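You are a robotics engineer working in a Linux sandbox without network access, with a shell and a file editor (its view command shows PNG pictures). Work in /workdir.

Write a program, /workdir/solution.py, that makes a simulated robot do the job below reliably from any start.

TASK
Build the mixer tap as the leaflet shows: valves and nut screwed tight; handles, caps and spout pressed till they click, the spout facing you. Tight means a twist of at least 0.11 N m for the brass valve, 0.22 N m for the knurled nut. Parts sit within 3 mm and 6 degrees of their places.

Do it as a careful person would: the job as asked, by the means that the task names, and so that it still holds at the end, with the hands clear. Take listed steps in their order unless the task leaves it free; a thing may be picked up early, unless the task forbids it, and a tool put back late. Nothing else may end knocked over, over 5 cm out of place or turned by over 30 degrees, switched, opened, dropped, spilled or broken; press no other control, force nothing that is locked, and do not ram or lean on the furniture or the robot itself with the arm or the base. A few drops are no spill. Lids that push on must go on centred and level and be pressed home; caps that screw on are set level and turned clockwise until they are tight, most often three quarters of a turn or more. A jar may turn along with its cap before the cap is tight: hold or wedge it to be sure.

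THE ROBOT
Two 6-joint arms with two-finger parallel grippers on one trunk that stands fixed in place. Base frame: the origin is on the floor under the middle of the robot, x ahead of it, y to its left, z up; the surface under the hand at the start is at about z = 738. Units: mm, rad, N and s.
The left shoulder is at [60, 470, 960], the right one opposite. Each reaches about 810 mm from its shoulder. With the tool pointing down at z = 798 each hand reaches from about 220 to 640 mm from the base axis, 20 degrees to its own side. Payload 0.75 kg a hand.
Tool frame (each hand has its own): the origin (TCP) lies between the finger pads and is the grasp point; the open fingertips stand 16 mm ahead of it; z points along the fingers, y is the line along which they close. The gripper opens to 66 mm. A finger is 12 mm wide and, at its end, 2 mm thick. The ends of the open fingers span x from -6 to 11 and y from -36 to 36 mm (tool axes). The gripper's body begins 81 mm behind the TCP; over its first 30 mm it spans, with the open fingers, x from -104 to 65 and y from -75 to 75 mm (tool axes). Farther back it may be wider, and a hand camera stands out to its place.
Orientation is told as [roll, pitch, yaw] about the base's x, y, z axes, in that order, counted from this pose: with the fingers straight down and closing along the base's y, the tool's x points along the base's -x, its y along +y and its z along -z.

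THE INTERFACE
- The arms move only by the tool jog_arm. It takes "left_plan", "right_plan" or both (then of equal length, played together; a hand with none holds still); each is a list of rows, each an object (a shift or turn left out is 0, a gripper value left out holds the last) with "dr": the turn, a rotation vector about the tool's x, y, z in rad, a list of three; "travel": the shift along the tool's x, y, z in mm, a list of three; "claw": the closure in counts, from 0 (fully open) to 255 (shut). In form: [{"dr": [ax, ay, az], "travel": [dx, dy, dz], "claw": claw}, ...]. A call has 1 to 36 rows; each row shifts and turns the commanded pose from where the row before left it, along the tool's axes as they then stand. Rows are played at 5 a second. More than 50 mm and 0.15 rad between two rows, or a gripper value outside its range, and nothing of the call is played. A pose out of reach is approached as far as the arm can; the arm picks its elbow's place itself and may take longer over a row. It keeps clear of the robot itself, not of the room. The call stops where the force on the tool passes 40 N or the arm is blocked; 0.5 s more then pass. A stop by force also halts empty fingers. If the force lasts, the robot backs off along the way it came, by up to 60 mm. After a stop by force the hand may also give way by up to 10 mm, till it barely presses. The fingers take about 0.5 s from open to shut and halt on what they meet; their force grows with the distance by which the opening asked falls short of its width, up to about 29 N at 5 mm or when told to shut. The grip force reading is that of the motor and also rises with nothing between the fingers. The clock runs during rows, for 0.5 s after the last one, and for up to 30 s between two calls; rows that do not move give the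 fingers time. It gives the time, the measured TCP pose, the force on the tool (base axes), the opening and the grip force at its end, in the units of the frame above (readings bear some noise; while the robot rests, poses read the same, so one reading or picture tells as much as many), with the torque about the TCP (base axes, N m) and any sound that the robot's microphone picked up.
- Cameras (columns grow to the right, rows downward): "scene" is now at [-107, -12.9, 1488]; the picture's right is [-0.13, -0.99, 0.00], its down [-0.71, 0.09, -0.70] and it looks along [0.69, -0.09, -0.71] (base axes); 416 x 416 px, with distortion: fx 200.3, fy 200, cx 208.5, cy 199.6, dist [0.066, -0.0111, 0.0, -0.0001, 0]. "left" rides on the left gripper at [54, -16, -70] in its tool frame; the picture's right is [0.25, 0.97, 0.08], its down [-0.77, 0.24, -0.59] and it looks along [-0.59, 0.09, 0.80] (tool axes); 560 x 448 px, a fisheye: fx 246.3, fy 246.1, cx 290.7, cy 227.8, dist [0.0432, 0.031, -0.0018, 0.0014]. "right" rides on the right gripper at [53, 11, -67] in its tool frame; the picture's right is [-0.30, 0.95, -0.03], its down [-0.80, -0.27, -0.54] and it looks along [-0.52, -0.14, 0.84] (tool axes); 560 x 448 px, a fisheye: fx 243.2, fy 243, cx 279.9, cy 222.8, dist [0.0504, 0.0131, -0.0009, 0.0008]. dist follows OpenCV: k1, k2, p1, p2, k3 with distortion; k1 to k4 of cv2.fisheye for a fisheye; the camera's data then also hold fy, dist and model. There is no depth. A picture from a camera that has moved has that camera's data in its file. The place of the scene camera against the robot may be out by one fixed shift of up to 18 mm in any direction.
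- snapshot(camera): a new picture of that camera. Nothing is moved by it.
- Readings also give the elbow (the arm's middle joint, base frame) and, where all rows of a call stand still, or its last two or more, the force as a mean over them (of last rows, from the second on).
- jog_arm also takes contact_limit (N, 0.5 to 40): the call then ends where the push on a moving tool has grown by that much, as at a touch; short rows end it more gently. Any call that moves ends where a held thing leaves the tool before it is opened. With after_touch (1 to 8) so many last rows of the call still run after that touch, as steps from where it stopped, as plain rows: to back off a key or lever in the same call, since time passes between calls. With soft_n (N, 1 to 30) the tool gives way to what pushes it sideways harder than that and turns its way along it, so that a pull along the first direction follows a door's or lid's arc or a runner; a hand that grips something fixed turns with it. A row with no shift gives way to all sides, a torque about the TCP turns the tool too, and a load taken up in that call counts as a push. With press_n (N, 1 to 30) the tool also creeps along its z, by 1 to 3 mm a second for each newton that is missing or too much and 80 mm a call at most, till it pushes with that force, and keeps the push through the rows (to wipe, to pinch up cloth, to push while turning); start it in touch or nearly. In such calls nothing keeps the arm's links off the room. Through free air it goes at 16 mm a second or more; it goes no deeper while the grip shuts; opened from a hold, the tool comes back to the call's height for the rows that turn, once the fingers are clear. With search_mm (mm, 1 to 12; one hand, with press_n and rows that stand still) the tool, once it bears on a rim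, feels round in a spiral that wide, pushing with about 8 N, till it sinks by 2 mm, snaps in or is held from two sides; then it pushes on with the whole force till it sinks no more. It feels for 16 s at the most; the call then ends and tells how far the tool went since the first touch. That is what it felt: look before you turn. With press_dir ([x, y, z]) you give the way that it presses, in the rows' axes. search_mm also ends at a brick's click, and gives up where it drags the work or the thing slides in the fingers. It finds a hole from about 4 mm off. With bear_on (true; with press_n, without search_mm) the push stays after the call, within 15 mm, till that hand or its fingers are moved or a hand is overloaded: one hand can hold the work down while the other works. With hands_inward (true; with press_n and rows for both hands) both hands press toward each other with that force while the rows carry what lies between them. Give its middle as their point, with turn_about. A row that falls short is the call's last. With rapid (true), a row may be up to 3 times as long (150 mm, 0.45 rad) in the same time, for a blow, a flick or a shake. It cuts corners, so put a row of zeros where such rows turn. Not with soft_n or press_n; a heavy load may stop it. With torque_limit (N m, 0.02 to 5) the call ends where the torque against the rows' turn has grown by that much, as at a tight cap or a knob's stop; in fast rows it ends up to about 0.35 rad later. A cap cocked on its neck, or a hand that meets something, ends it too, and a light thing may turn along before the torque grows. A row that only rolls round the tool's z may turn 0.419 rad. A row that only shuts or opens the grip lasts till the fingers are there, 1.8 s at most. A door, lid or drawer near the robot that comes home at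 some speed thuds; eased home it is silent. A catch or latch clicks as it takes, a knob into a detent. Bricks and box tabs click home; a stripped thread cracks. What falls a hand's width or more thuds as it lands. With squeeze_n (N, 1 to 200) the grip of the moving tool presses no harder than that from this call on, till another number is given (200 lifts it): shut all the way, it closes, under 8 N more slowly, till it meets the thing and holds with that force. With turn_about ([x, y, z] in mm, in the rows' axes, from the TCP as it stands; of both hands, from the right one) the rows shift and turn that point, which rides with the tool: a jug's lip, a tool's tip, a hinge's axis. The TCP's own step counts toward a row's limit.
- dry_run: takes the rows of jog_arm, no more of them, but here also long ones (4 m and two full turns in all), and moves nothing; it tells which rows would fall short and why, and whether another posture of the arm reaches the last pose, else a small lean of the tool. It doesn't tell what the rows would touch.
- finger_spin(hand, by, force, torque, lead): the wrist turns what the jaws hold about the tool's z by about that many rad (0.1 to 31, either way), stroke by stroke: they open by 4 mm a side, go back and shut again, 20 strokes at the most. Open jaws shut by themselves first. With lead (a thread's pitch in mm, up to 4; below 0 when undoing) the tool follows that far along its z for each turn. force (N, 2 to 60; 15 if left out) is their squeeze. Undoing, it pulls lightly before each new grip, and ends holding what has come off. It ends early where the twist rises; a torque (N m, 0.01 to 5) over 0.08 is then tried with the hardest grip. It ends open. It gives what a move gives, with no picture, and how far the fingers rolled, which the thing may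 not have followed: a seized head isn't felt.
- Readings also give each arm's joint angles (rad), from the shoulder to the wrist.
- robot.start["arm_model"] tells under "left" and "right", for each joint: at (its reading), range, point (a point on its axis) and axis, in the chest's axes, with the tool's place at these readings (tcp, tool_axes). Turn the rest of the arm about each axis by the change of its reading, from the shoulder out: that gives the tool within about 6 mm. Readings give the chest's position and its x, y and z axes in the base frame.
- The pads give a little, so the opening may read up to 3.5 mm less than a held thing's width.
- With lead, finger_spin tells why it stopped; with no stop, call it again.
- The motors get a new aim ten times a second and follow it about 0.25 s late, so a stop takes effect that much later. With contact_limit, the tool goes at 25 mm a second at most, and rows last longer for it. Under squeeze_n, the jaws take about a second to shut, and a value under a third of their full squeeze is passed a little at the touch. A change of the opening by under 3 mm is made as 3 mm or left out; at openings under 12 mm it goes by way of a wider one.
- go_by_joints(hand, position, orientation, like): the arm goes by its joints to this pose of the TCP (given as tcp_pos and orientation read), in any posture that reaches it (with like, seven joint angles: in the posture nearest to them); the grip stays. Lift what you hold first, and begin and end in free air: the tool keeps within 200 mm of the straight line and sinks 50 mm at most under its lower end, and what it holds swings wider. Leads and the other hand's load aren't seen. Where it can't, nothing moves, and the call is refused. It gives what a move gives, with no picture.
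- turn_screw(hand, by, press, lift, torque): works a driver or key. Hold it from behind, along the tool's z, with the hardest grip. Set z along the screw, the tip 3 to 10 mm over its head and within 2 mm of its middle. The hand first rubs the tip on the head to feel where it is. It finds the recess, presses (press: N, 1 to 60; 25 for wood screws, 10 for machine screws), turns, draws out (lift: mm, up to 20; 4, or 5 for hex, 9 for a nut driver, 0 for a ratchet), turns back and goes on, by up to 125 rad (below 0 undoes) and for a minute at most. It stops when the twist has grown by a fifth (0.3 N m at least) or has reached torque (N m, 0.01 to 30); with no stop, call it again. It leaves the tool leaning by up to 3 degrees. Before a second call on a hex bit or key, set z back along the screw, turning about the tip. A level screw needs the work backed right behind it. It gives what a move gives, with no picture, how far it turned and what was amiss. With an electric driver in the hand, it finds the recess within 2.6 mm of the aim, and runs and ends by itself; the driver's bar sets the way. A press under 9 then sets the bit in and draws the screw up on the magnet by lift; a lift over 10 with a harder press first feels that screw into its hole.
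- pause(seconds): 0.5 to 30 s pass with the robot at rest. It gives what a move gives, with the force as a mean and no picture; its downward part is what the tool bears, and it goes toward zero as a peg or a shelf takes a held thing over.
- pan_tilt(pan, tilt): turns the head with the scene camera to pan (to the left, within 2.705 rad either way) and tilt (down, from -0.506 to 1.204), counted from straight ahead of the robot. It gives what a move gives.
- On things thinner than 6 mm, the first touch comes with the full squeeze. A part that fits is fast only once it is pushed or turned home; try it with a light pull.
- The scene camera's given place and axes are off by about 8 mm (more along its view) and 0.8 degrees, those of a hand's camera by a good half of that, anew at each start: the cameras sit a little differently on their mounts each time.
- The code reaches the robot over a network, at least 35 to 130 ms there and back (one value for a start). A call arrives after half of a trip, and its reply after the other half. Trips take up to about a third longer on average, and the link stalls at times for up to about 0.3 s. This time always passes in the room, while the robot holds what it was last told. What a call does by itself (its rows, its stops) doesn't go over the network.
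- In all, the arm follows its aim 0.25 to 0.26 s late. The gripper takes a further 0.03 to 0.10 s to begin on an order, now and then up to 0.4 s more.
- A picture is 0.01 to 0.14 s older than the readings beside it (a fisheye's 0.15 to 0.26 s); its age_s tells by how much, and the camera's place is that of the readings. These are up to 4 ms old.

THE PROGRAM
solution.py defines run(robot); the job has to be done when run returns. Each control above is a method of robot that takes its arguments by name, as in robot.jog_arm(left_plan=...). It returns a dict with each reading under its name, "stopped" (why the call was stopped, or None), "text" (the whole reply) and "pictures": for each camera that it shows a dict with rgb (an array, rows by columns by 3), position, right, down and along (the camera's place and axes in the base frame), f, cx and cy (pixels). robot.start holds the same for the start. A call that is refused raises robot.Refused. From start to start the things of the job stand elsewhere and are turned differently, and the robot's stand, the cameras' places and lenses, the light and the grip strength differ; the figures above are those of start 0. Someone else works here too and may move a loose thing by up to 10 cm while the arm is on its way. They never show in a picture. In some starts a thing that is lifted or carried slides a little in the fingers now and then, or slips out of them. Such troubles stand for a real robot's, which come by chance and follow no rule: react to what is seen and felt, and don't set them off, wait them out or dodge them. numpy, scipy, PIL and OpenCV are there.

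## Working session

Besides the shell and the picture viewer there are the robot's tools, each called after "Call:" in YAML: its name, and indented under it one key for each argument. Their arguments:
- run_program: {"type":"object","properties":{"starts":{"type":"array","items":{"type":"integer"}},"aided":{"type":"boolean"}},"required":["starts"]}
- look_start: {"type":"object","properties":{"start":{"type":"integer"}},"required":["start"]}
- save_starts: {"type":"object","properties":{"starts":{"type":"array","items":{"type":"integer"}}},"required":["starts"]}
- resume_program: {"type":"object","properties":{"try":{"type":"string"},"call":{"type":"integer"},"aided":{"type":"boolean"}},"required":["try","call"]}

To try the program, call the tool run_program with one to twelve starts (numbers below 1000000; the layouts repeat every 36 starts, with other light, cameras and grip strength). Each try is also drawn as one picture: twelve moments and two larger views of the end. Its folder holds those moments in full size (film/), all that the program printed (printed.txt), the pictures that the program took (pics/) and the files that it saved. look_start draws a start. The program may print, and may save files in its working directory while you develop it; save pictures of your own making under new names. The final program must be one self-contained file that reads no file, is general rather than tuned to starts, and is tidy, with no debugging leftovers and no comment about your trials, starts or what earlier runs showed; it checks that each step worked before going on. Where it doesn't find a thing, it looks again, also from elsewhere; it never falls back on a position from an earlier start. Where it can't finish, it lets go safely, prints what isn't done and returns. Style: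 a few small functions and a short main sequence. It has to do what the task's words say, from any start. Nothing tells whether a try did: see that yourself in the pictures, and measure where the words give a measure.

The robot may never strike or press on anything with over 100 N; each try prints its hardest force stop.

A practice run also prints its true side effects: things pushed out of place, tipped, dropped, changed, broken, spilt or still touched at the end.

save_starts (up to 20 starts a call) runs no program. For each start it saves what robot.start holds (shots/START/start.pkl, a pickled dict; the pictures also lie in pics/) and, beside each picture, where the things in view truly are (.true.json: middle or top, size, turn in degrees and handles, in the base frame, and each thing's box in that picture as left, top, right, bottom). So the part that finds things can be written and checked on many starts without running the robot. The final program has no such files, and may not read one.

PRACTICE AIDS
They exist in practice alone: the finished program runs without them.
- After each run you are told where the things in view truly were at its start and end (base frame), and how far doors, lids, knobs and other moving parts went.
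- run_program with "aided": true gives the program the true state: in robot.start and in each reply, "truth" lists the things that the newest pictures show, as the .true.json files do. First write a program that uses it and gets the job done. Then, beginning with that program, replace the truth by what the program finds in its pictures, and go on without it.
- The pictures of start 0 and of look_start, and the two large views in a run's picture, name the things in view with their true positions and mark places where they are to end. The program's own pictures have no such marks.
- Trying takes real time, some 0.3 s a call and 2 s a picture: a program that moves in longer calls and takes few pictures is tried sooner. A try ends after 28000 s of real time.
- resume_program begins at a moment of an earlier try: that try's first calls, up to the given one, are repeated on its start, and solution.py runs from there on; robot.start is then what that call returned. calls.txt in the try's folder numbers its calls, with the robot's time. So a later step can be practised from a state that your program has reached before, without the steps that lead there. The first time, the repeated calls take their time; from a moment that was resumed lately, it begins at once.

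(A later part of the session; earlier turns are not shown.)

View /workdir/tmp/m.png

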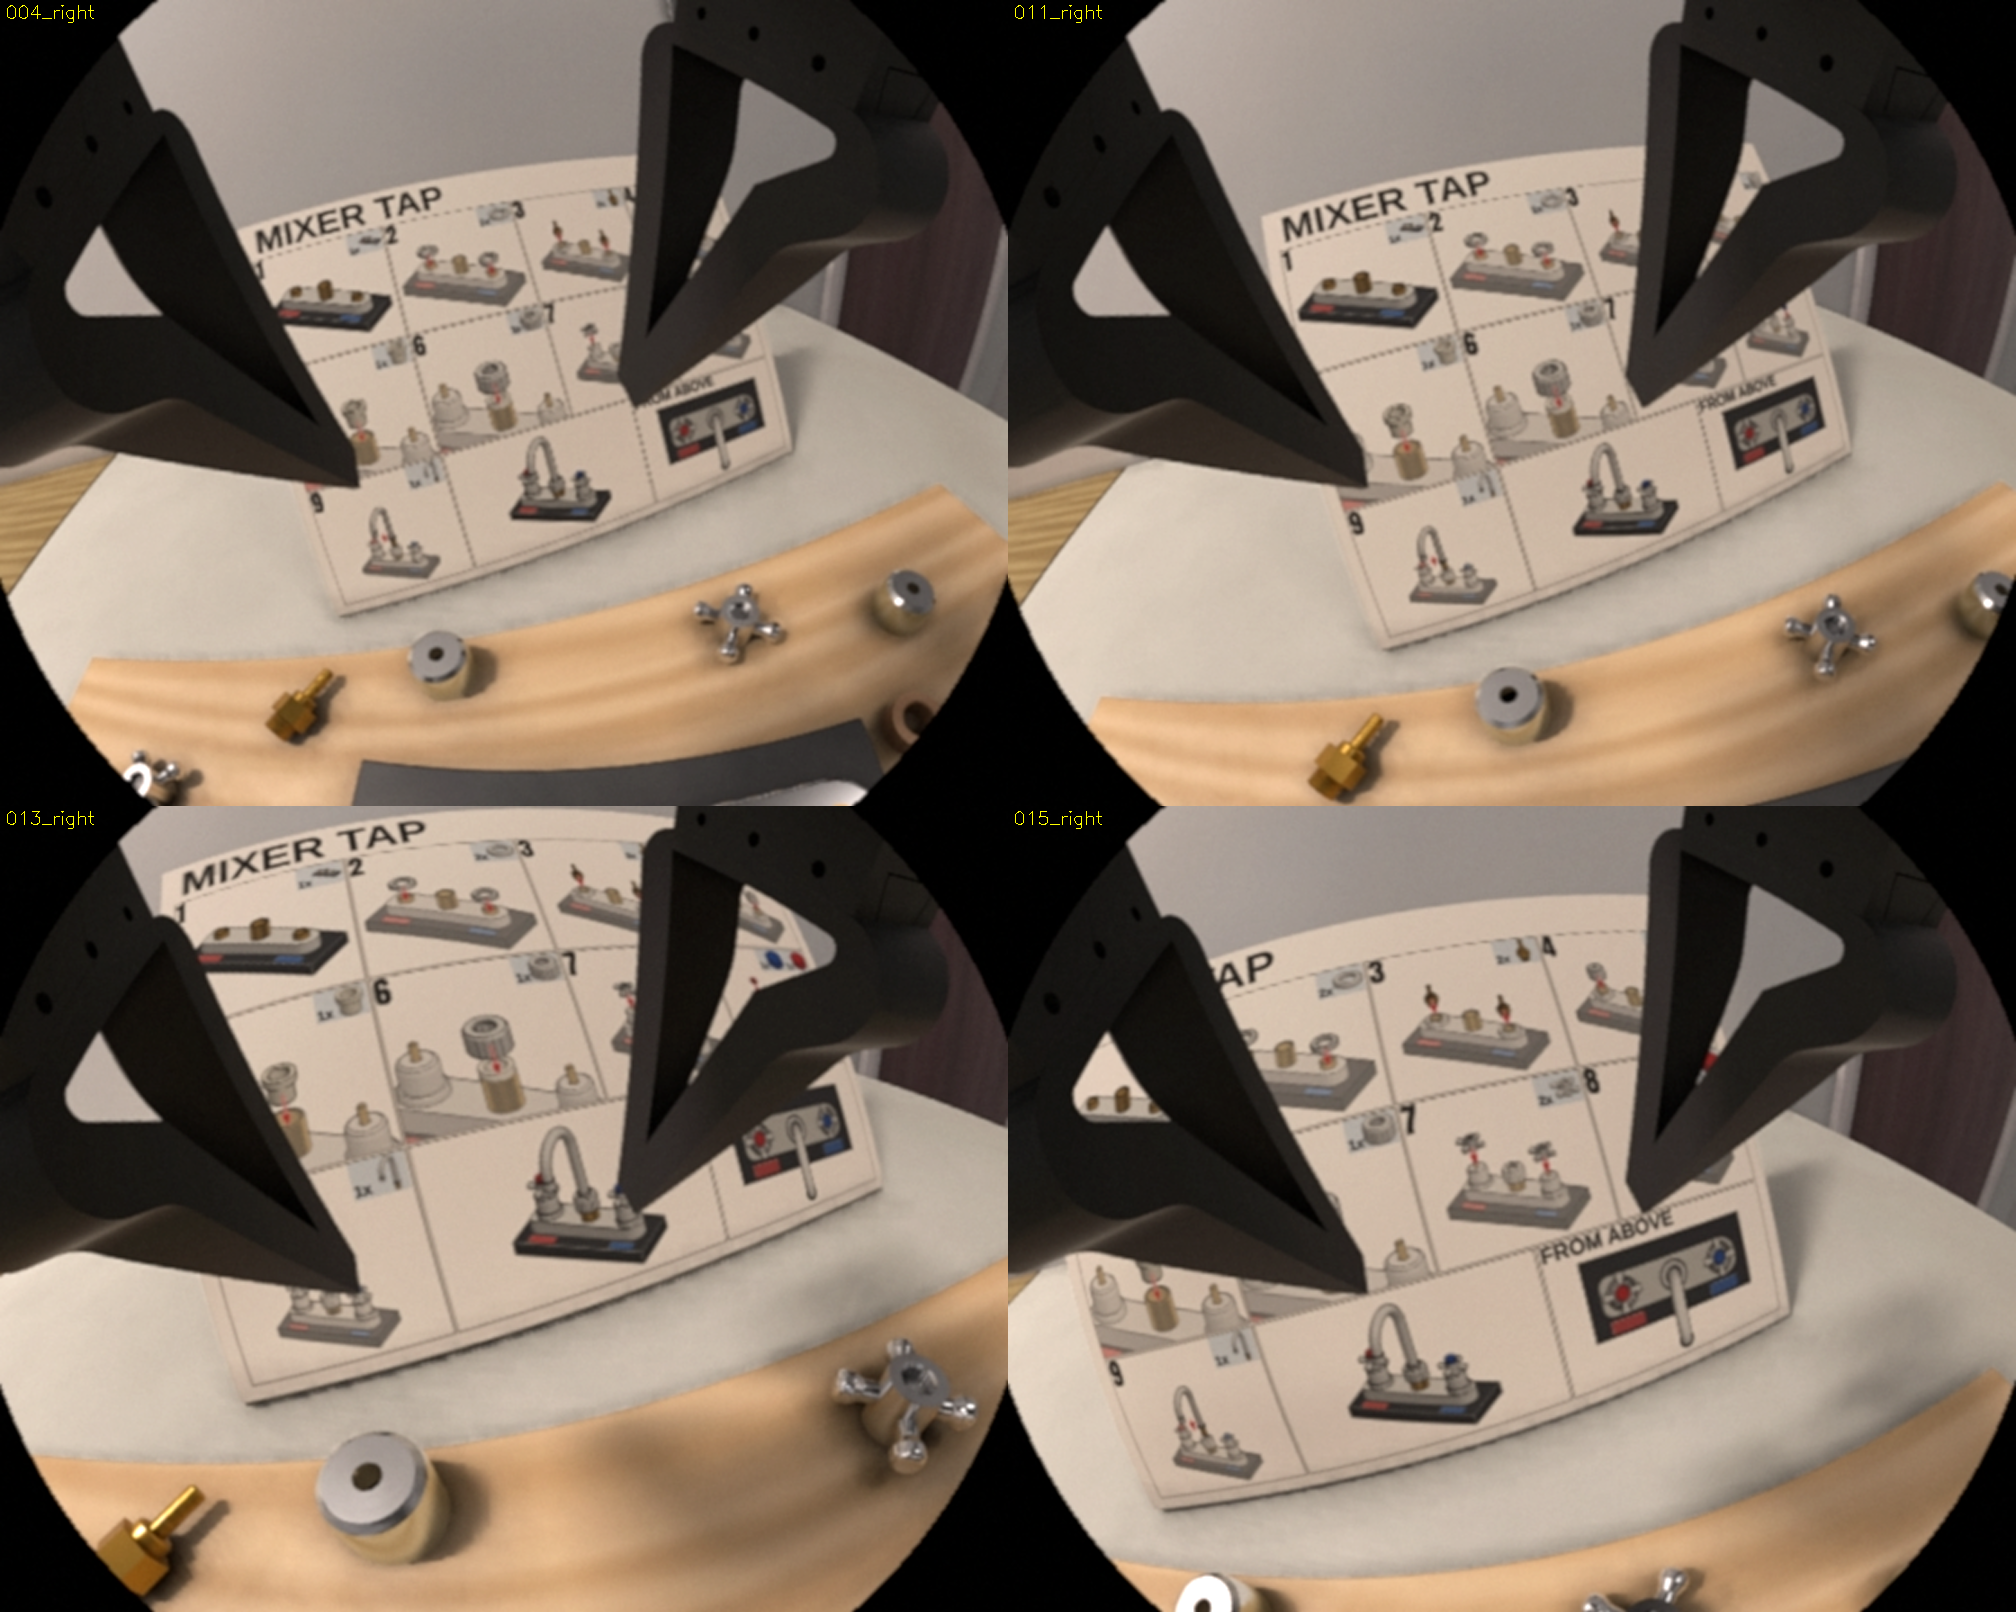

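View /workdir/tmp/m2.png

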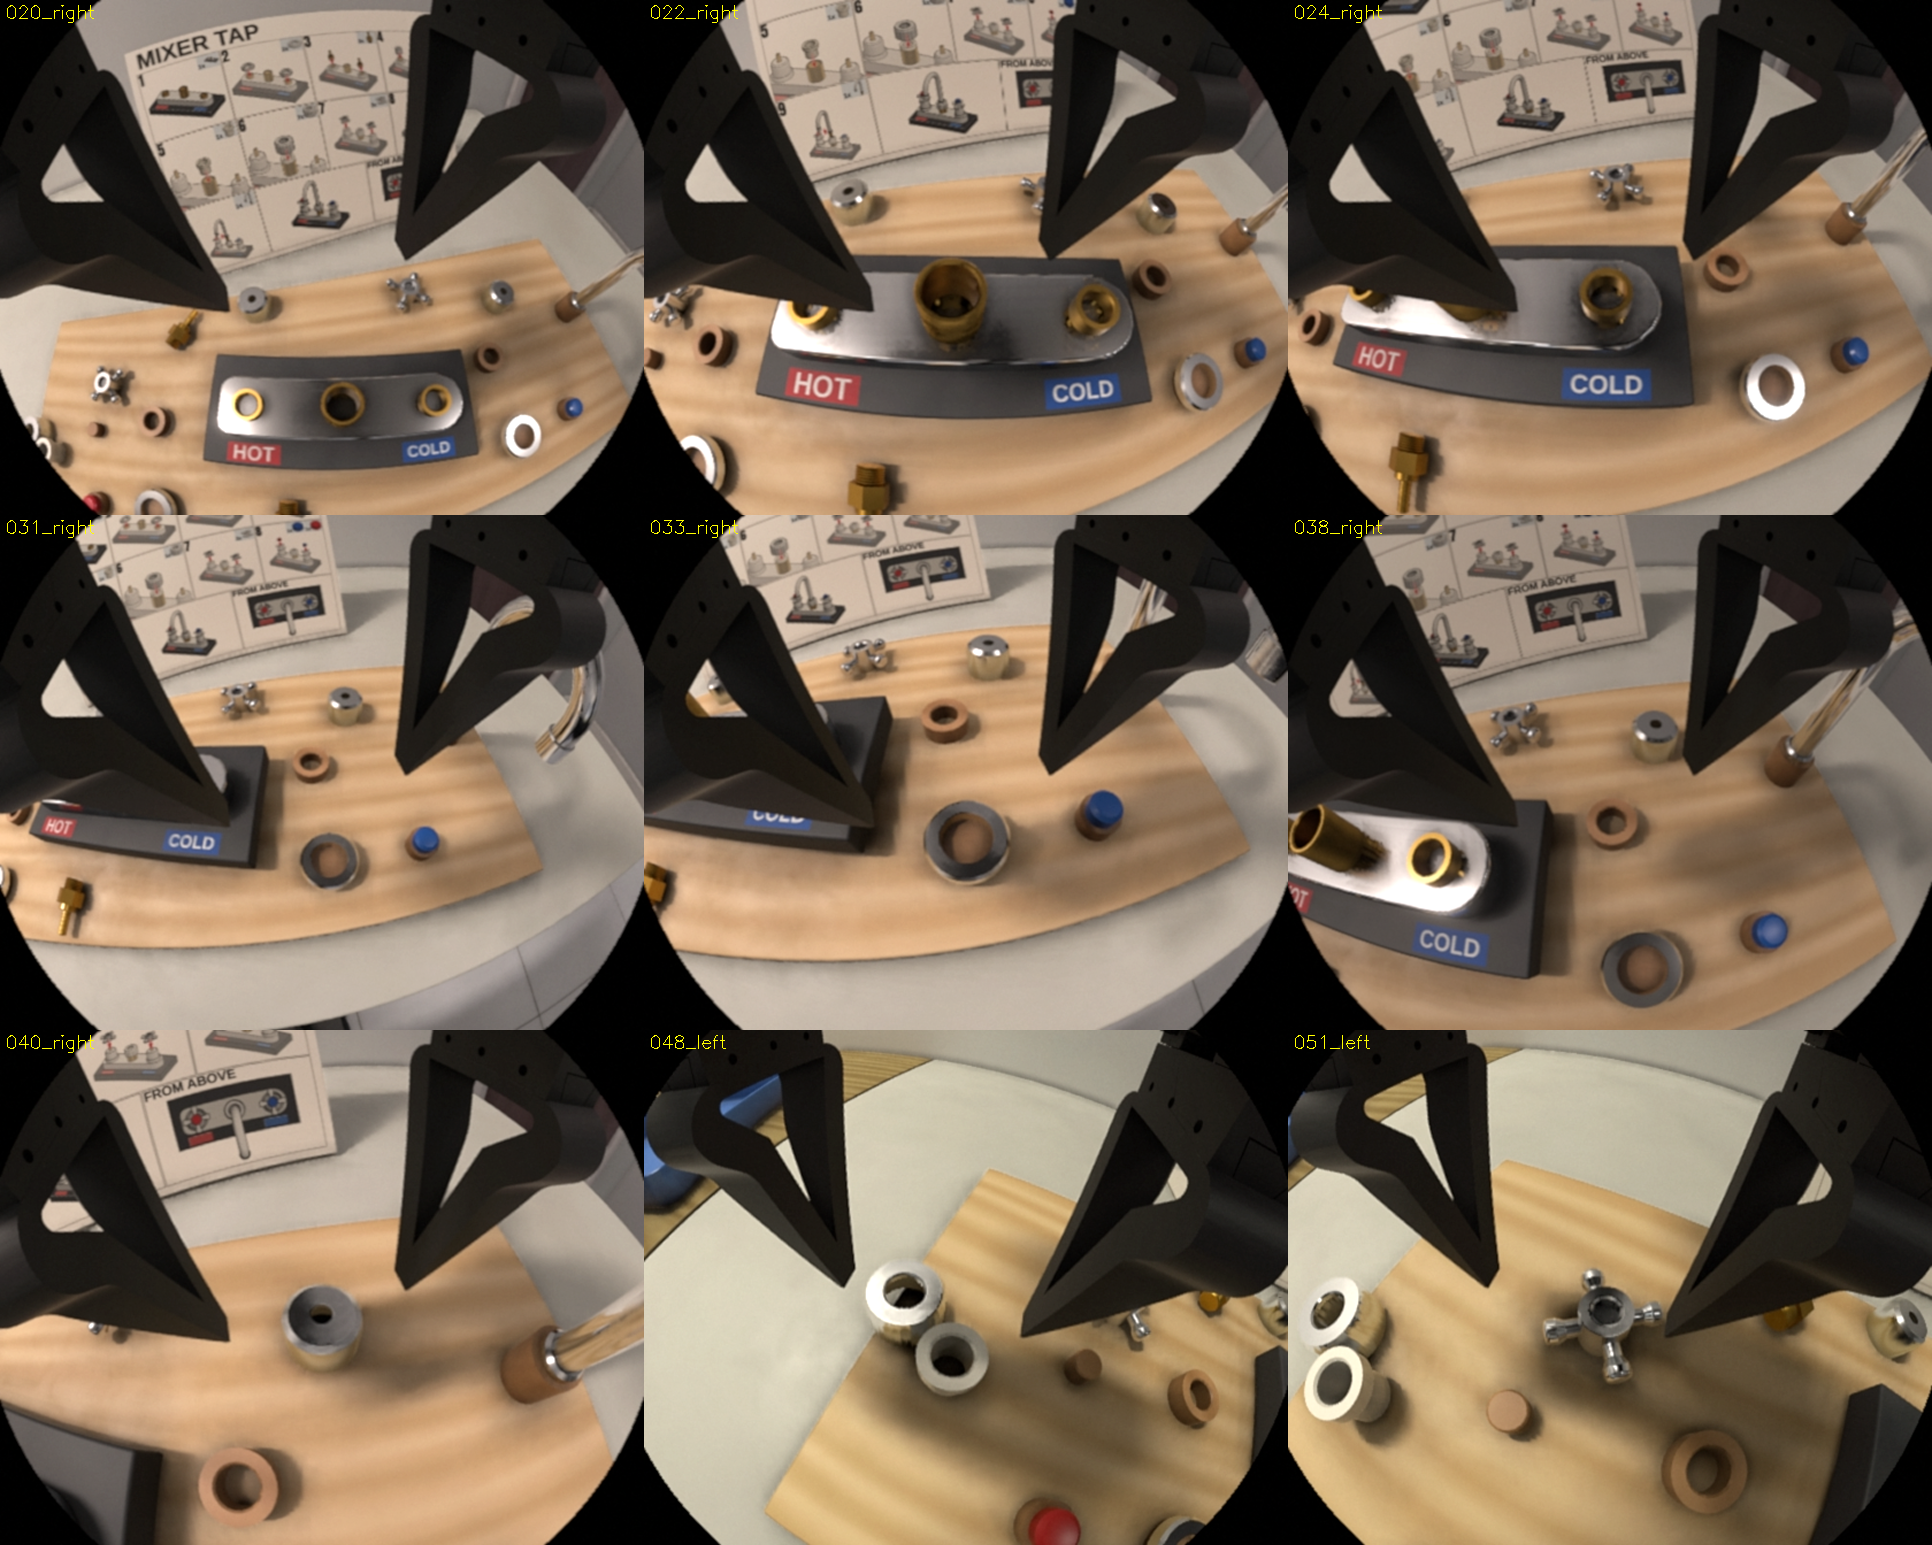

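```bash
cd /workdir && cat > tmp/layouts.py <<'E'
import json,sys,numpy as np,cv2
def things(s):
    seen={}
    for c in ['scene','right','left']:
        for t in json.load(open(f'/workdir/shots/{s}/pics/000_{c}.true.json'))['things']:
            seen[(t['name'],tuple(t['centre']))]=t
    return list(seen.values())
if __name__=='__main__':
    ims=[]
    col={'tap body':(60,60,60),'brass valve':(0,180,220),'cross handle':(200,0,200),'valve cover':(0,160,0),'nylon bush':(255,200,0),'knurled nut':(0,0,0),'trim ring':(128,128,128),'red cap':(0,0,255),'blue cap':(255,0,0),'curved spout':(100,100,0),'tap parts board':(100,160,200),'tap leaflet':(200,200,200)}
    for s in range(36):
        T=things(s); im=np.full((260,480,3),255,'u1')
        P=lambda p:(int(220-p[1]*0.42),int(330-p[0]*0.42))
        for sy in (470,-470): cv2.circle(im,P((60,sy)),int(585*.42),(220,220,255),1)
        b=[t for t in T if t['name']=='tap parts board'][0]; y=np.radians(b['yaw']); Rb=np.array([[np.cos(y),-np.sin(y)],[np.sin(y),np.cos(y)]]); sc=b['size'][0]/747
        line=f"{s:2d} n={len(T)} board {b['centre'][:2]} z{b['foot_top_z'][0]} yaw{b['yaw']} s={sc:.3f} "
        for t in T:
            y=np.radians(t['yaw']);R=np.array([[np.cos(y),-np.sin(y)],[np.sin(y),np.cos(y)]]);c=np.array(t['centre'][:2]);sz=t['size']
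            if t['name']=='brass valve': sz=[sz[0],sz[2]]
            if t['name'] in('tap body','brass valve','tap parts board','curved spout','tap leaflet'):
                pts=[P(c+R@(np.array(k)*sz[:2]/2)) for k in [(1,1),(1,-1),(-1,-1),(-1,1)]]
                cv2.polylines(im,[np.array(pts)],True,col[t['name']],1)
                if t['name']=='tap body': cv2.line(im,pts[1],pts[2],(0,0,255),2)
            else: cv2.circle(im,P(c),int(sz[0]*.21),col.get(t['name'],(0,255,255)),1)
            if t['name']=='tap body': line+=f"body {t['centre'][:2]} yaw{t['yaw']} "
            if (t['name'] not in('brass valve','curved spout') and t['tilt']>0) or (t['name']=='brass valve' and t['tilt']!=90) or t['name'] not in col: line+=f"[{t['name']} tilt {t['tilt']}] "
            elif t['foot_top_z'][0]<b['foot_top_z'][0]+4 and t['name'] not in('tap parts board','tap leaflet'): line+=f"({t['name']} off) "
        print(line)
        cv2.putText(im,str(s),(5,20),0,0.7,(0,0,0),2);cv2.rectangle(im,(0,0),(479,259),(0,0,0))
        ims.append(im)
    for k in range(2):
        cv2.imwrite(f'/workdir/tmp/lay{k}.png',np.vstack([np.hstack(ims[k*18+i*3:k*18+i*3+3]) for i in range(6)]))
E
python3 tmp/layouts.py
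```

```text
 0 n=15 board [485.0, -106.0] z738.0 yaw-97.0 s=1.000 body [472.0, -117.0] yaw-107.0 
 1 n=15 board [477.0, -124.0] z732.0 yaw-89.0 s=1.012 body [393.0, -131.0] yaw128.0 
 2 n=15 board [488.0, -67.0] z733.0 yaw-85.0 s=0.969 body [493.0, -51.0] yaw-140.0 [valve cover tilt 26] (cross handle off) 
 3 n=15 board [402.0, -87.0] z747.0 yaw-97.0 s=1.004 body [445.0, -196.0] yaw170.0 [tap body tilt 1] 
 4 n=16 board [450.0, -119.0] z731.0 yaw-84.0 s=0.996 body [463.0, -117.0] yaw-84.0 (cross handle off) 
 5 n=15 board [471.0, -29.0] z731.0 yaw-90.0 s=1.035 body [479.0, -28.0] yaw-84.0 (nylon bush off) 
 6 n=15 board [448.0, -85.0] z730.0 yaw-89.0 s=0.977 body [397.0, -80.0] yaw107.0 [cross handle tilt 11] 
 7 n=15 board [454.0, -36.0] z740.0 yaw-92.0 s=0.981 body [463.0, -40.0] yaw-92.0 (knurled nut off) 
 8 n=15 board [462.0, -109.0] z733.0 yaw-91.0 s=1.003 body [463.0, -92.0] yaw-87.0 [brass valve tilt 78] 
 9 n=15 board [470.0, -33.0] z741.0 yaw-86.0 s=0.969 body [499.0, -28.0] yaw110.0 [valve cover tilt 20] (nylon bush off) [brass valve tilt 81] [knurled nut tilt 18] 
10 n=15 board [444.0, -100.0] z732.0 yaw-87.0 s=0.977 body [441.0, -176.0] yaw-172.0 
11 n=15 board [504.0, -91.0] z749.0 yaw-85.0 s=0.972 body [478.0, -148.0] yaw-9.0 (nylon bush off) 
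12 n=15 board [475.0, -48.0] z743.0 yaw-94.0 s=0.965 body [405.0, -39.0] yaw-121.0 
13 n=16 board [380.0, 164.0] z735.0 yaw-92.0 s=0.975 body [381.0, 150.0] yaw-88.0 (nylon bush off) 
14 n=15 board [454.0, 27.0] z741.0 yaw-90.0 s=0.997 body [498.0, 9.0] yaw6.0 
15 n=15 board [430.0, 159.0] z739.0 yaw-96.0 s=1.007 body [439.0, 186.0] yaw-94.0 (cross handle off) 
16 n=16 board [420.0, -147.0] z737.0 yaw-96.0 s=1.016 body [401.0, -129.0] yaw180.0 [nylon bush tilt 80] (knurled nut off) 
17 n=15 board [471.0, 49.0] z749.0 yaw-93.0 s=0.973 body [530.0, 45.0] yaw63.0 [valve cover tilt 28] (cross handle off) 
18 n=14 board [440.0, -171.0] z747.0 yaw-90.0 s=1.009 body [435.0, -191.0] yaw-97.0 (knurled nut off) 
19 n=15 board [467.0, -71.0] z743.0 yaw-95.0 s=1.039 body [448.0, -83.0] yaw-109.0 (nylon bush off) 
20 n=15 board [433.0, -57.0] z741.0 yaw-87.0 s=1.005 body [440.0, -63.0] yaw-83.0 [knurled nut tilt 18] 
21 n=15 board [532.0, 28.0] z737.0 yaw-91.0 s=1.032 body [508.0, 55.0] yaw-4.0 
22 n=16 board [406.0, -114.0] z744.0 yaw-95.0 s=1.037 body [442.0, -102.0] yaw-175.0 
23 n=15 board [404.0, -47.0] z737.0 yaw-86.0 s=1.012 body [402.0, -37.0] yaw-86.0 (cross handle off) [knurled nut tilt 26] 
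24 n=15 board [455.0, -67.0] z736.0 yaw-94.0 s=0.967 body [448.0, 24.0] yaw-170.0 
25 n=16 board [426.0, -27.0] z732.0 yaw-93.0 s=1.036 body [393.0, -7.0] yaw-83.0 (nylon bush off) 
26 n=15 board [432.0, -42.0] z748.0 yaw-93.0 s=0.985 body [446.0, -45.0] yaw-98.0 (cross handle off) 
27 n=15 board [444.0, -76.0] z732.0 yaw-87.0 s=0.987 body [456.0, -66.0] yaw-106.0 [cross handle tilt 7] (knurled nut off) 
28 n=16 board [400.0, -139.0] z730.0 yaw-89.0 s=0.988 body [427.0, -179.0] yaw30.0 [nylon bush tilt 180] 
29 n=15 board [484.0, -27.0] z736.0 yaw-92.0 s=1.004 body [401.0, -27.0] yaw-101.0 
30 n=15 board [511.0, -95.0] z738.0 yaw-97.0 s=0.977 body [547.0, -82.0] yaw-169.0 
31 n=15 board [481.0, -106.0] z744.0 yaw-92.0 s=0.967 body [469.0, -109.0] yaw166.0 (knurled nut off) 
32 n=15 board [520.0, -38.0] z747.0 yaw-88.0 s=1.032 body [579.0, -61.0] yaw97.0 
33 n=15 board [471.0, 111.0] z731.0 yaw-85.0 s=1.024 body [513.0, 75.0] yaw5.0 
34 n=16 board [466.0, -125.0] z742.0 yaw-93.0 s=1.003 body [393.0, -151.0] yaw4.0 [tap body tilt 1] 
35 n=15 board [421.0, -24.0] z744.0 yaw-95.0 s=1.008 body [367.0, -50.0] yaw176.0 [tap body tilt 1] (knurled nut off) 
```

View /workdir/tmp/lay0.png

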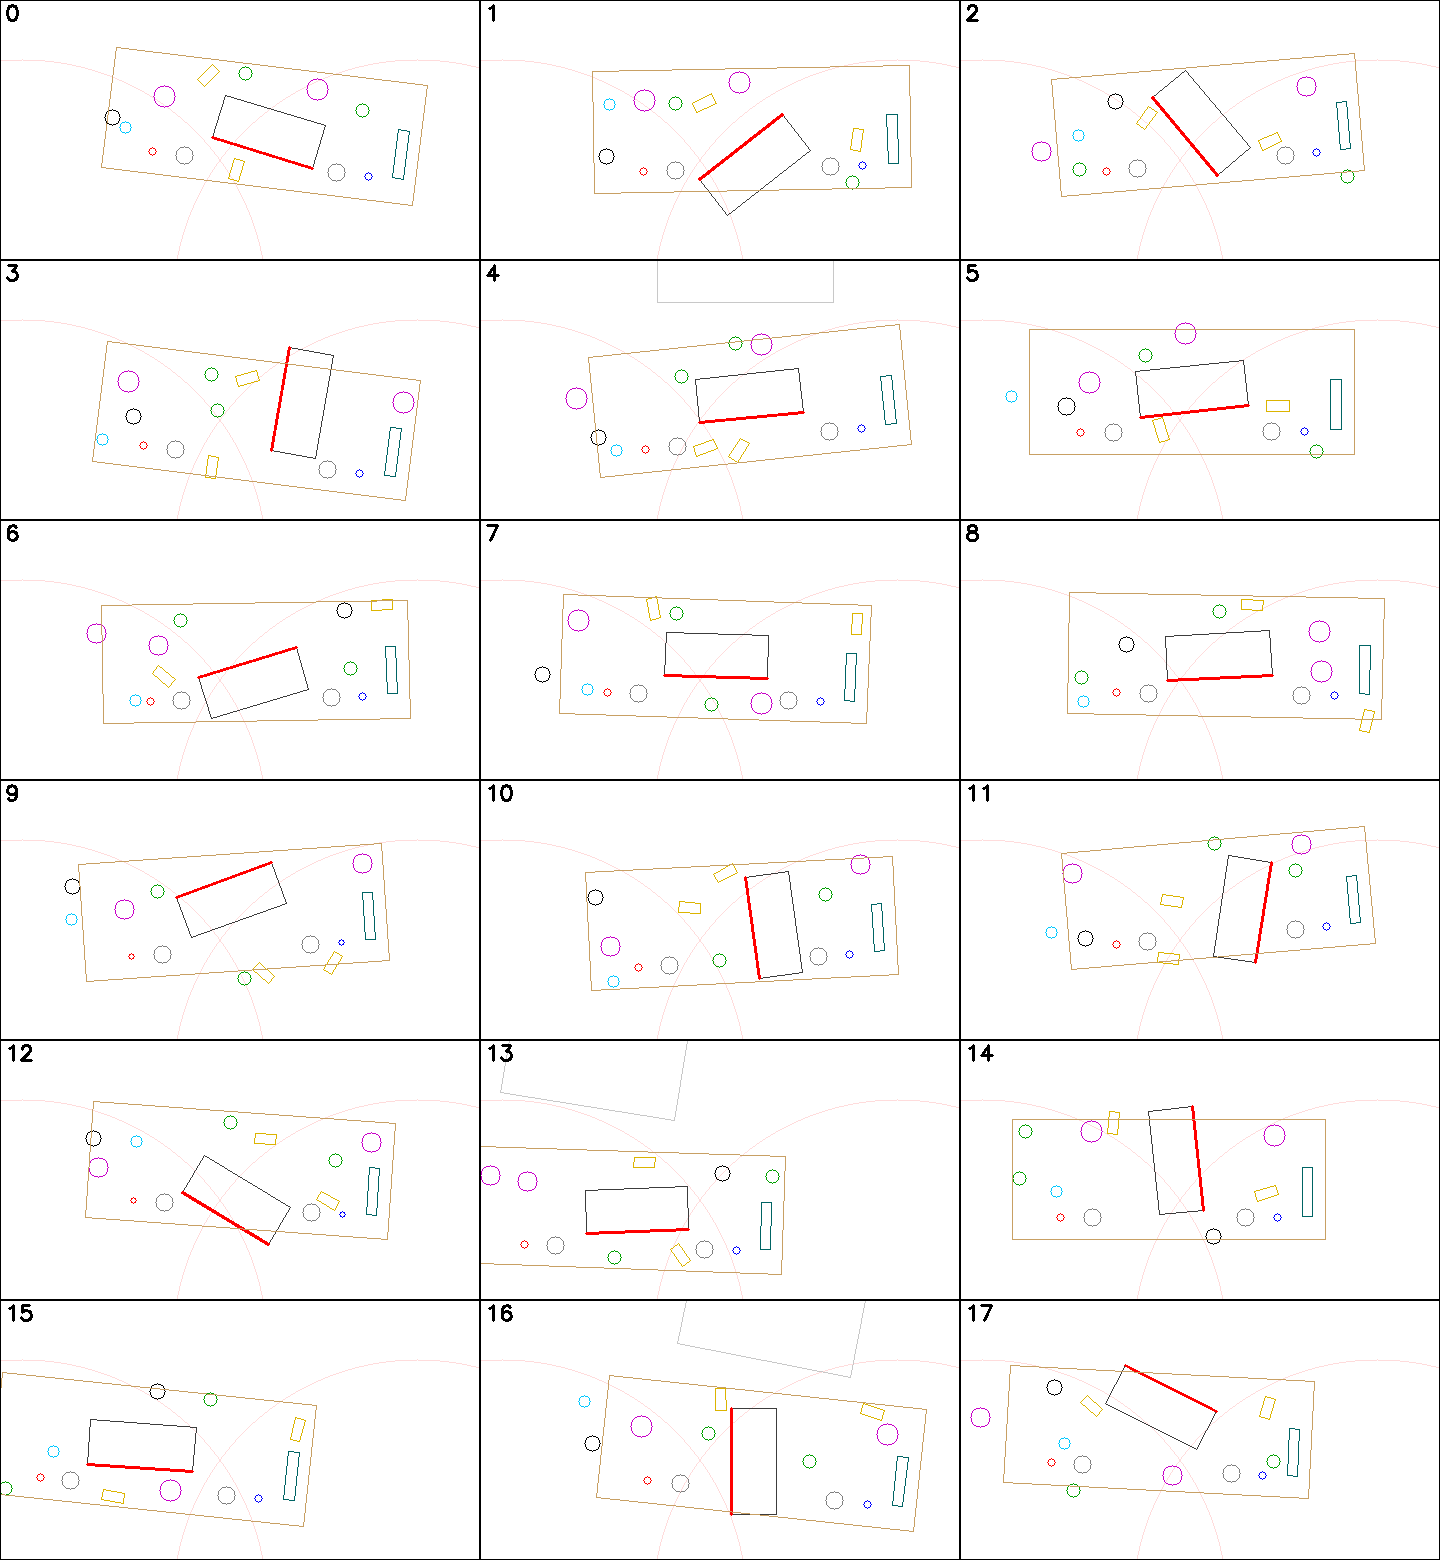

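View /workdir/tmp/lay1.png

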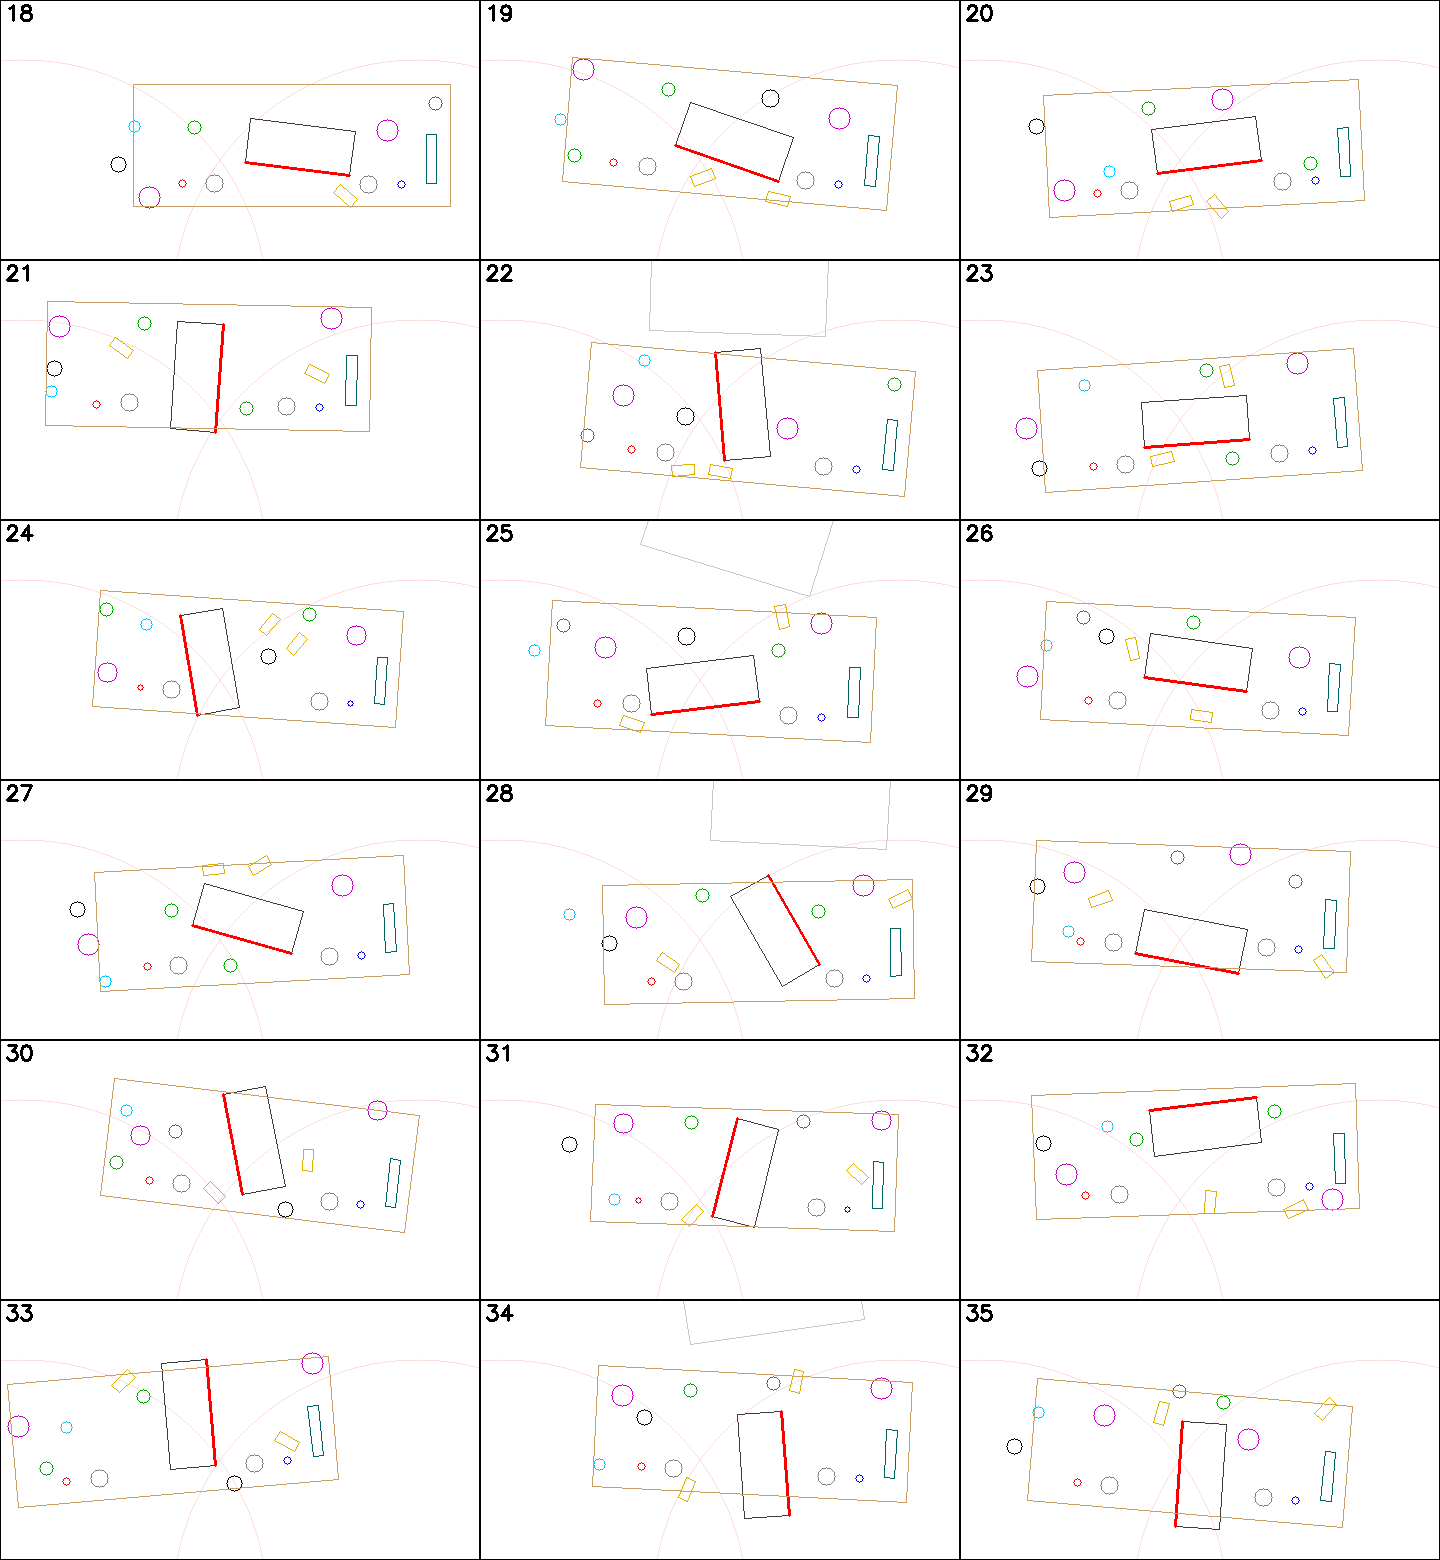

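```bash
cd /workdir && mkdir -p dev && cat > dev/geo.py <<'E'
import numpy as np, pickle, json, cv2
from scipy.spatial.transform import Rotation as Rot
from scipy.optimize import least_squares
np.set_printoptions(precision=2,suppress=True,linewidth=170)
DOWN=np.diag([-1.,1,-1])
def T(R=np.eye(3),p=(0,0,0)):
    M=np.eye(4);M[:3,:3]=R;M[:3,3]=p;return M
inv=np.linalg.inv
def rv(v): return Rot.from_rotvec(v).as_matrix()
def lg(R): return Rot.from_matrix(R[:3,:3]).as_rotvec()
def ap(M,P): return np.asarray(P)@M[:3,:3].T+M[:3,3]
def tool(r,h): return T(Rot.from_euler('xyz',r[h+'_orientation']).as_matrix()@DOWN,r[h+'_tcp_pos'])
def campose(p):
    R=np.array([p['right'],p['down'],p['along']]).T
    return T(Rot.from_matrix(R).as_matrix(),p['position'])
def proj(p,P):
    P=np.asarray(P,float);k=p['dist']
    if p['model']=='fisheye':
        r=np.hypot(P[...,0],P[...,1])+1e-9;t=np.arctan2(r,P[...,2]);t2=t*t
        s=t*(1+t2*(k[0]+t2*(k[1]+t2*(k[2]+t2*k[3]))))/r
        return np.stack([p['cx']+p['f']*s*P[...,0],p['cy']+p['fy']*s*P[...,1]],-1)
    x=P[...,0]/P[...,2];y=P[...,1]/P[...,2];r2=x*x+y*y;s=1+r2*(k[0]+r2*(k[1]+r2*k[4]))
    return np.stack([p['cx']+p['f']*(x*s+2*k[2]*x*y+k[3]*(r2+2*x*x)),p['cy']+p['fy']*(y*s+k[2]*(r2+2*y*y)+2*k[3]*x*y)],-1)
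def rays(p,uv):
    uv=np.asarray(uv,float);x=(uv[...,0]-p['cx'])/p['f'];y=(uv[...,1]-p['cy'])/p['fy'];r=np.hypot(x,y)+1e-12;k=p['dist']
    t=np.linspace(0,1.6,2000);t2=t*t;th=np.interp(r,t*(1+t2*(k[0]+t2*(k[1]+t2*(k[2]+t2*k[3])))),t)
    return np.stack([np.sin(th)*x/r,np.sin(th)*y/r,np.cos(th)],-1)
CORN=np.array([[a,b,c] for a in(-.5,.5) for b in(-.5,.5) for c in(-.5,.5)])
def fit_boxes(p,things,skip=('tap parts board','tap leaflet','curved spout','brass valve','tap body')):
    C0=campose(p);H,W=p['rgb'].shape[:2]
    th=[t for t in things if 'box' in t and t['tilt']==0 and t['name'] not in skip and t['box'][0]>0 and t['box'][1]>0 and t['box'][2]<W-1 and t['box'][3]<H-1]
    if len(th)<3: return None,None,len(th)
    P=np.array([ap(T(rv([0,0,np.radians(t['yaw'])]),t['centre']),CORN*t['size']) for t in th]);B=np.array([t['box'] for t in th])
    def f(x):
        C=T(rv(x[:3])@C0[:3,:3],C0[:3,3]+x[3:]);uv=proj(p,ap(inv(C),P))
        return (np.concatenate([uv.min(1),uv.max(1)],1)-B).ravel()
    s=least_squares(f,np.zeros(6),x_scale=[.01]*3+[3]*3,loss='soft_l1')
    return T(rv(s.x[:3])@C0[:3,:3],C0[:3,3]+s.x[3:]),s.fun.reshape(-1,4),len(th)
E
cat > tmp/a.py <<'E'
import sys;sys.path.insert(0,'/workdir/dev')
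from geo import *
for s in range(8):
    d=pickle.load(open(f'shots/{s}/start.pkl','rb'))
    for c in('scene','left','right'):
        p=d['pictures'][c];C,res,n=fit_boxes(p,json.load(open(f'shots/{s}/pics/000_{c}.true.json'))['things'])
        if C is None: continue
        C0=campose(p);print(s,c,n,C[:3,3]-C0[:3,3],np.degrees(lg(C@inv(C0))),res.mean(0),res.std())
L=pickle.load(open('runs/005_start0/log.pkl','rb'))
print(L[3][1]['truth']);print(L[3][0]['truth'])
E
python3 tmp/a.py
```

```text
0 scene 8 [-37.95   3.46  10.13] [ 0.08 -0.71 -0.29] [-1.02 -1.35  1.72  1.48] 1.866586019407713
0 left 9 [-17.99 -16.78   9.2 ] [1.56 0.36 4.05] [-1.62 -2.83  2.63  2.09] 4.444588867548421
0 right 9 [-8.18  9.43  2.18] [-2.19 -1.58 -0.39] [-1.46 -1.73  1.75  1.24] 2.570946650584798
1 scene 9 [-30.42  -2.26 -20.45] [-0.31 -1.8   0.37] [-1.64 -1.12  1.42  1.23] 1.718737551822613
1 left 7 [11.   23.95 21.9 ] [-2.95  4.97 -1.57] [-2.06 -4.59  7.68  3.02] 6.203057750591277
1 right 6 [ 0.75 31.77 26.16] [-7.55  0.61 -0.26] [-2.24 -0.18 -0.12  2.77] 7.581810147497678
2 scene 7 [-67.63 -14.48 -22.83] [ 1.05 -2.99  0.94] [-1.16 -1.09  1.34  1.33] 1.4594535965926105
2 left 9 [-11.33  -4.17  10.46] [0.67 1.47 0.23] [-2.63 -1.82  2.1   1.91] 2.9302017674546326
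2 right 6 [-9.41 21.51 30.74] [-0.92  1.79 -1.55] [-1.12 -1.12  0.71  0.83] 4.0630677940026665
3 scene 8 [-51.61  25.8  -11.66] [-1.47 -2.5  -0.2 ] [-1.39 -0.95  1.41  1.4 ] 1.6751492649973252
3 left 8 [24.46  4.55 11.17] [-1.93  2.42  5.4 ] [-2.8  -4.41  5.68  3.46] 5.934418140419999
3 right 8 [-12.8   11.2   -9.25] [-3.05 -4.93  3.56] [-2.36 -3.27  1.38  3.17] 5.986534794562383
4 scene 9 [-18.65  -8.54 -15.84] [-0.05 -0.77 -0.14] [-1.03 -0.94  1.02  1.21] 1.2968914628029087
4 left 7 [-18.48 -13.11   7.55] [ 3.2  -3.29  1.84] [-4.28 -2.25  2.62  2.41] 5.9819456744538
4 right 6 [-14.56  14.96  13.8 ] [-2.77 -2.3   3.32] [-4.1  -2.29  2.21  5.51] 8.544052425929252
5 scene 10 [-17.4   34.41 -32.04] [-1.76 -1.57 -0.97] [-1.76 -0.92  1.7   1.56] 2.0170115075564765
5 left 10 [-25.16  -4.89  -3.  ] [-1.13 -3.66 -0.45] [-3.01 -2.92  3.83  2.09] 5.311720199205594
5 right 9 [-26.28  19.37   4.99] [-2.06 -4.87 -2.97] [-3.21 -1.91  1.6   0.66] 4.585593756533597
6 scene 9 [-22.93 -33.83 -14.72] [ 1.74 -2.39  0.4 ] [-1.09 -0.92  1.52  1.27] 1.4700828159765524
6 left 8 [-13.21 -23.23  15.3 ] [-0.61  1.54  0.63] [-1.94 -2.02  2.04  1.7 ] 3.4168641753830524
6 right 7 [13.75 18.42 36.58] [-4.18  1.41 -0.79] [-0.81 -0.87  1.28  0.1 ] 3.2753901859179155
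7 scene 9 [-16.05   7.48  -6.93] [-0.47 -1.55 -0.05] [-1.19 -1.15  1.54  1.5 ] 1.7516909163724679
7 left 9 [-11.1  -12.53   3.55] [ 2.12 -2.74 -1.92] [-2.66 -3.29  2.71  1.21] 4.968669635542433
7 right 9 [-24.22  11.23   0.64] [-3.67 -5.21  3.58] [-1.79 -0.49  1.67  0.63] 2.8094517311041036
[{'name': 'tap body', 'centre': [472.0, -117.0, 791.0], 'size': [249.0, 105.0, 81.0], 'yaw': -107.0, 'tilt': 0, 'foot_top_z': [750.0, 831.0]}, {'name': 'trim ring', 'centre': [416.0, 85.0, 762.0], 'size': [44.0, 44.0, 9.0], 'yaw': -97.0, 'tilt': 0, 'foot_top_z': [758.0, 766.0]}, {'name': 'valve cover', 'centre': [610.0, -61.0, 763.0], 'size': [36.0, 36.0, 27.0], 'yaw': 89.0, 'tilt': 0, 'foot_top_z': [750.0, 777.0]}, {'name': 'trim ring', 'centre': [374.0, -277.0, 762.0], 'size': [44.0, 44.0, 9.0], 'yaw': -97.0, 'tilt': 0, 'foot_top_z': [758.0, 766.0]}, {'name': 'valve cover', 'centre': [523.0, -339.0, 763.0], 'size': [36.0, 36.0, 27.0], 'yaw': -20.0, 'tilt': 0, 'foot_top_z': [750.0, 777.0]}, {'name': 'nylon bush', 'centre': [483.0, 225.0, 763.0], 'size': [31.0, 31.0, 27.0], 'yaw': -135.0, 'tilt': 0, 'foot_top_z': [750.0, 777.0]}, {'name': 'brass valve', 'centre': [381.0, -39.0, 761.0], 'size': [24.0, 21.0, 52.0], 'yaw': -107.0, 'tilt': 90, 'foot_top_z': [750.0, 771.0]}, {'name': 'cross handle', 'centre': [555.0, 133.0, 762.0], 'size': [54.0, 54.0, 24.0], 'yaw': -59.0, 'tilt': 0, 'foot_top_z': [750.0, 774.0]}, {'name': 'red cap', 'centre': [425.0, 161.0, 764.0], 'size': [20.0, 20.0, 14.0], 'yaw': -97.0, 'tilt': 0, 'foot_top_z': [757.0, 772.0]}, {'name': 'brass valve', 'centre': [606.0, 28.0, 761.0], 'size': [24.0, 21.0, 52.0], 'yaw': 46.0, 'tilt': 90, 'foot_top_z': [750.0, 771.0]}, {'name': 'cross handle', 'centre': [572.0, -233.0, 762.0], 'size': [54.0, 54.0, 24.0], 'yaw': 132.0, 'tilt':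 0, 'foot_top_z': [750.0, 774.0]}, {'name': 'blue cap', 'centre': [365.0, -353.0, 764.0], 'size': [20.0, 20.0, 14.0], 'yaw': -97.0, 'tilt': 0, 'foot_top_z': [757.0, 772.0]}, {'name': 'knurled nut', 'centre': [507.0, 257.0, 762.0], 'size': [41.0, 41.0, 23.0], 'yaw': 158.0, 'tilt': 0, 'foot_top_z': [750.0, 773.0]}, {'name': 'curved spout', 'centre': [418.0, -431.0, 840.0], 'size': [25.0, 115.0, 179.0], 'yaw': -97.0, 'tilt': 3, 'foot_top_z': [748.0, 932.0]}, {'name': 'tap parts board', 'centre': [485.0, -106.0, 759.0], 'size': [747.0, 287.0, 40.0], 'yaw': -97.0, 'tilt': 0, 'foot_top_z': [738.0, 779.0]}, {'name': 'tap leaflet', 'centre': [786.0, -192.0, 871.0], 'size': [420.0, 193.0, 265.0], 'yaw': -87.0, 'tilt': 0, 'foot_top_z': [738.0, 1004.0]}]
[{'name': 'tap body', 'centre': [472.0, -117.0, 791.0], 'size': [249.0, 105.0, 81.0], 'yaw': -107.0, 'tilt': 0, 'foot_top_z': [750.0, 831.0]}, {'name': 'trim ring', 'centre': [416.0, 85.0, 762.0], 'size': [44.0, 44.0, 9.0], 'yaw': -97.0, 'tilt': 0, 'foot_top_z': [758.0, 766.0]}, {'name': 'valve cover', 'centre': [610.0, -61.0, 763.0], 'size': [36.0, 36.0, 27.0], 'yaw': 89.0, 'tilt': 0, 'foot_top_z': [750.0, 777.0]}, {'name': 'trim ring', 'centre': [374.0, -277.0, 762.0], 'size': [44.0, 44.0, 9.0], 'yaw': -97.0, 'tilt': 0, 'foot_top_z': [758.0, 766.0]}, {'name': 'valve cover', 'centre': [523.0, -339.0, 763.0], 'size': [36.0, 36.0, 27.0], 'yaw': -20.0, 'tilt': 0, 'foot_top_z': [750.0, 777.0]}, {'name': 'nylon bush', 'centre': [483.0, 225.0, 763.0], 'size': [31.0, 31.0, 27.0], 'yaw': -135.0, 'tilt': 0, 'foot_top_z': [750.0, 777.0]}, {'name': 'brass valve', 'centre': [381.0, -39.0, 761.0], 'size': [24.0, 21.0, 52.0], 'yaw': -107.0, 'tilt': 90, 'foot_top_z': [750.0, 771.0]}, {'name': 'cross handle', 'centre': [555.0, 133.0, 762.0], 'size':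 [54.0, 54.0, 24.0], 'yaw': -59.0, 'tilt': 0, 'foot_top_z': [750.0, 774.0]}, {'name': 'red cap', 'centre': [425.0, 161.0, 764.0], 'size': [20.0, 20.0, 14.0], 'yaw': -97.0, 'tilt': 0, 'foot_top_z': [757.0, 772.0]}, {'name': 'brass valve', 'centre': [606.0, 28.0, 761.0], 'size': [24.0, 21.0, 52.0], 'yaw': 46.0, 'tilt': 90, 'foot_top_z': [750.0, 771.0]}, {'name': 'cross handle', 'centre': [572.0, -233.0, 762.0], 'size': [54.0, 54.0, 24.0], 'yaw': 132.0, 'tilt': 0, 'foot_top_z': [750.0, 774.0]}, {'name': 'blue cap', 'centre': [365.0, -353.0, 764.0], 'size': [20.0, 20.0, 14.0], 'yaw': -97.0, 'tilt': 0, 'foot_top_z': [757.0, 772.0]}, {'name': 'knurled nut', 'centre': [507.0, 257.0, 762.0], 'size': [41.0, 41.0, 23.0], 'yaw': 158.0, 'tilt': 0, 'foot_top_z': [750.0, 773.0]}, {'name': 'curved spout', 'centre': [418.0, -431.0, 840.0], 'size': [25.0, 115.0, 179.0], 'yaw': -97.0, 'tilt': 3, 'foot_top_z': [748.0, 932.0]}, {'name': 'tap parts board', 'centre': [485.0, -106.0, 759.0], 'size': [747.0, 287.0, 40.0], 'yaw': -97.0, 'tilt': 0, 'foot_top_z': [738.0, 779.0]}, {'name': 'tap leaflet', 'centre': [786.0, -192.0, 871.0], 'size': [420.0, 193.0, 265.0], 'yaw': -87.0, 'tilt': 0, 'foot_top_z': [738.0, 1004.0]}]
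```

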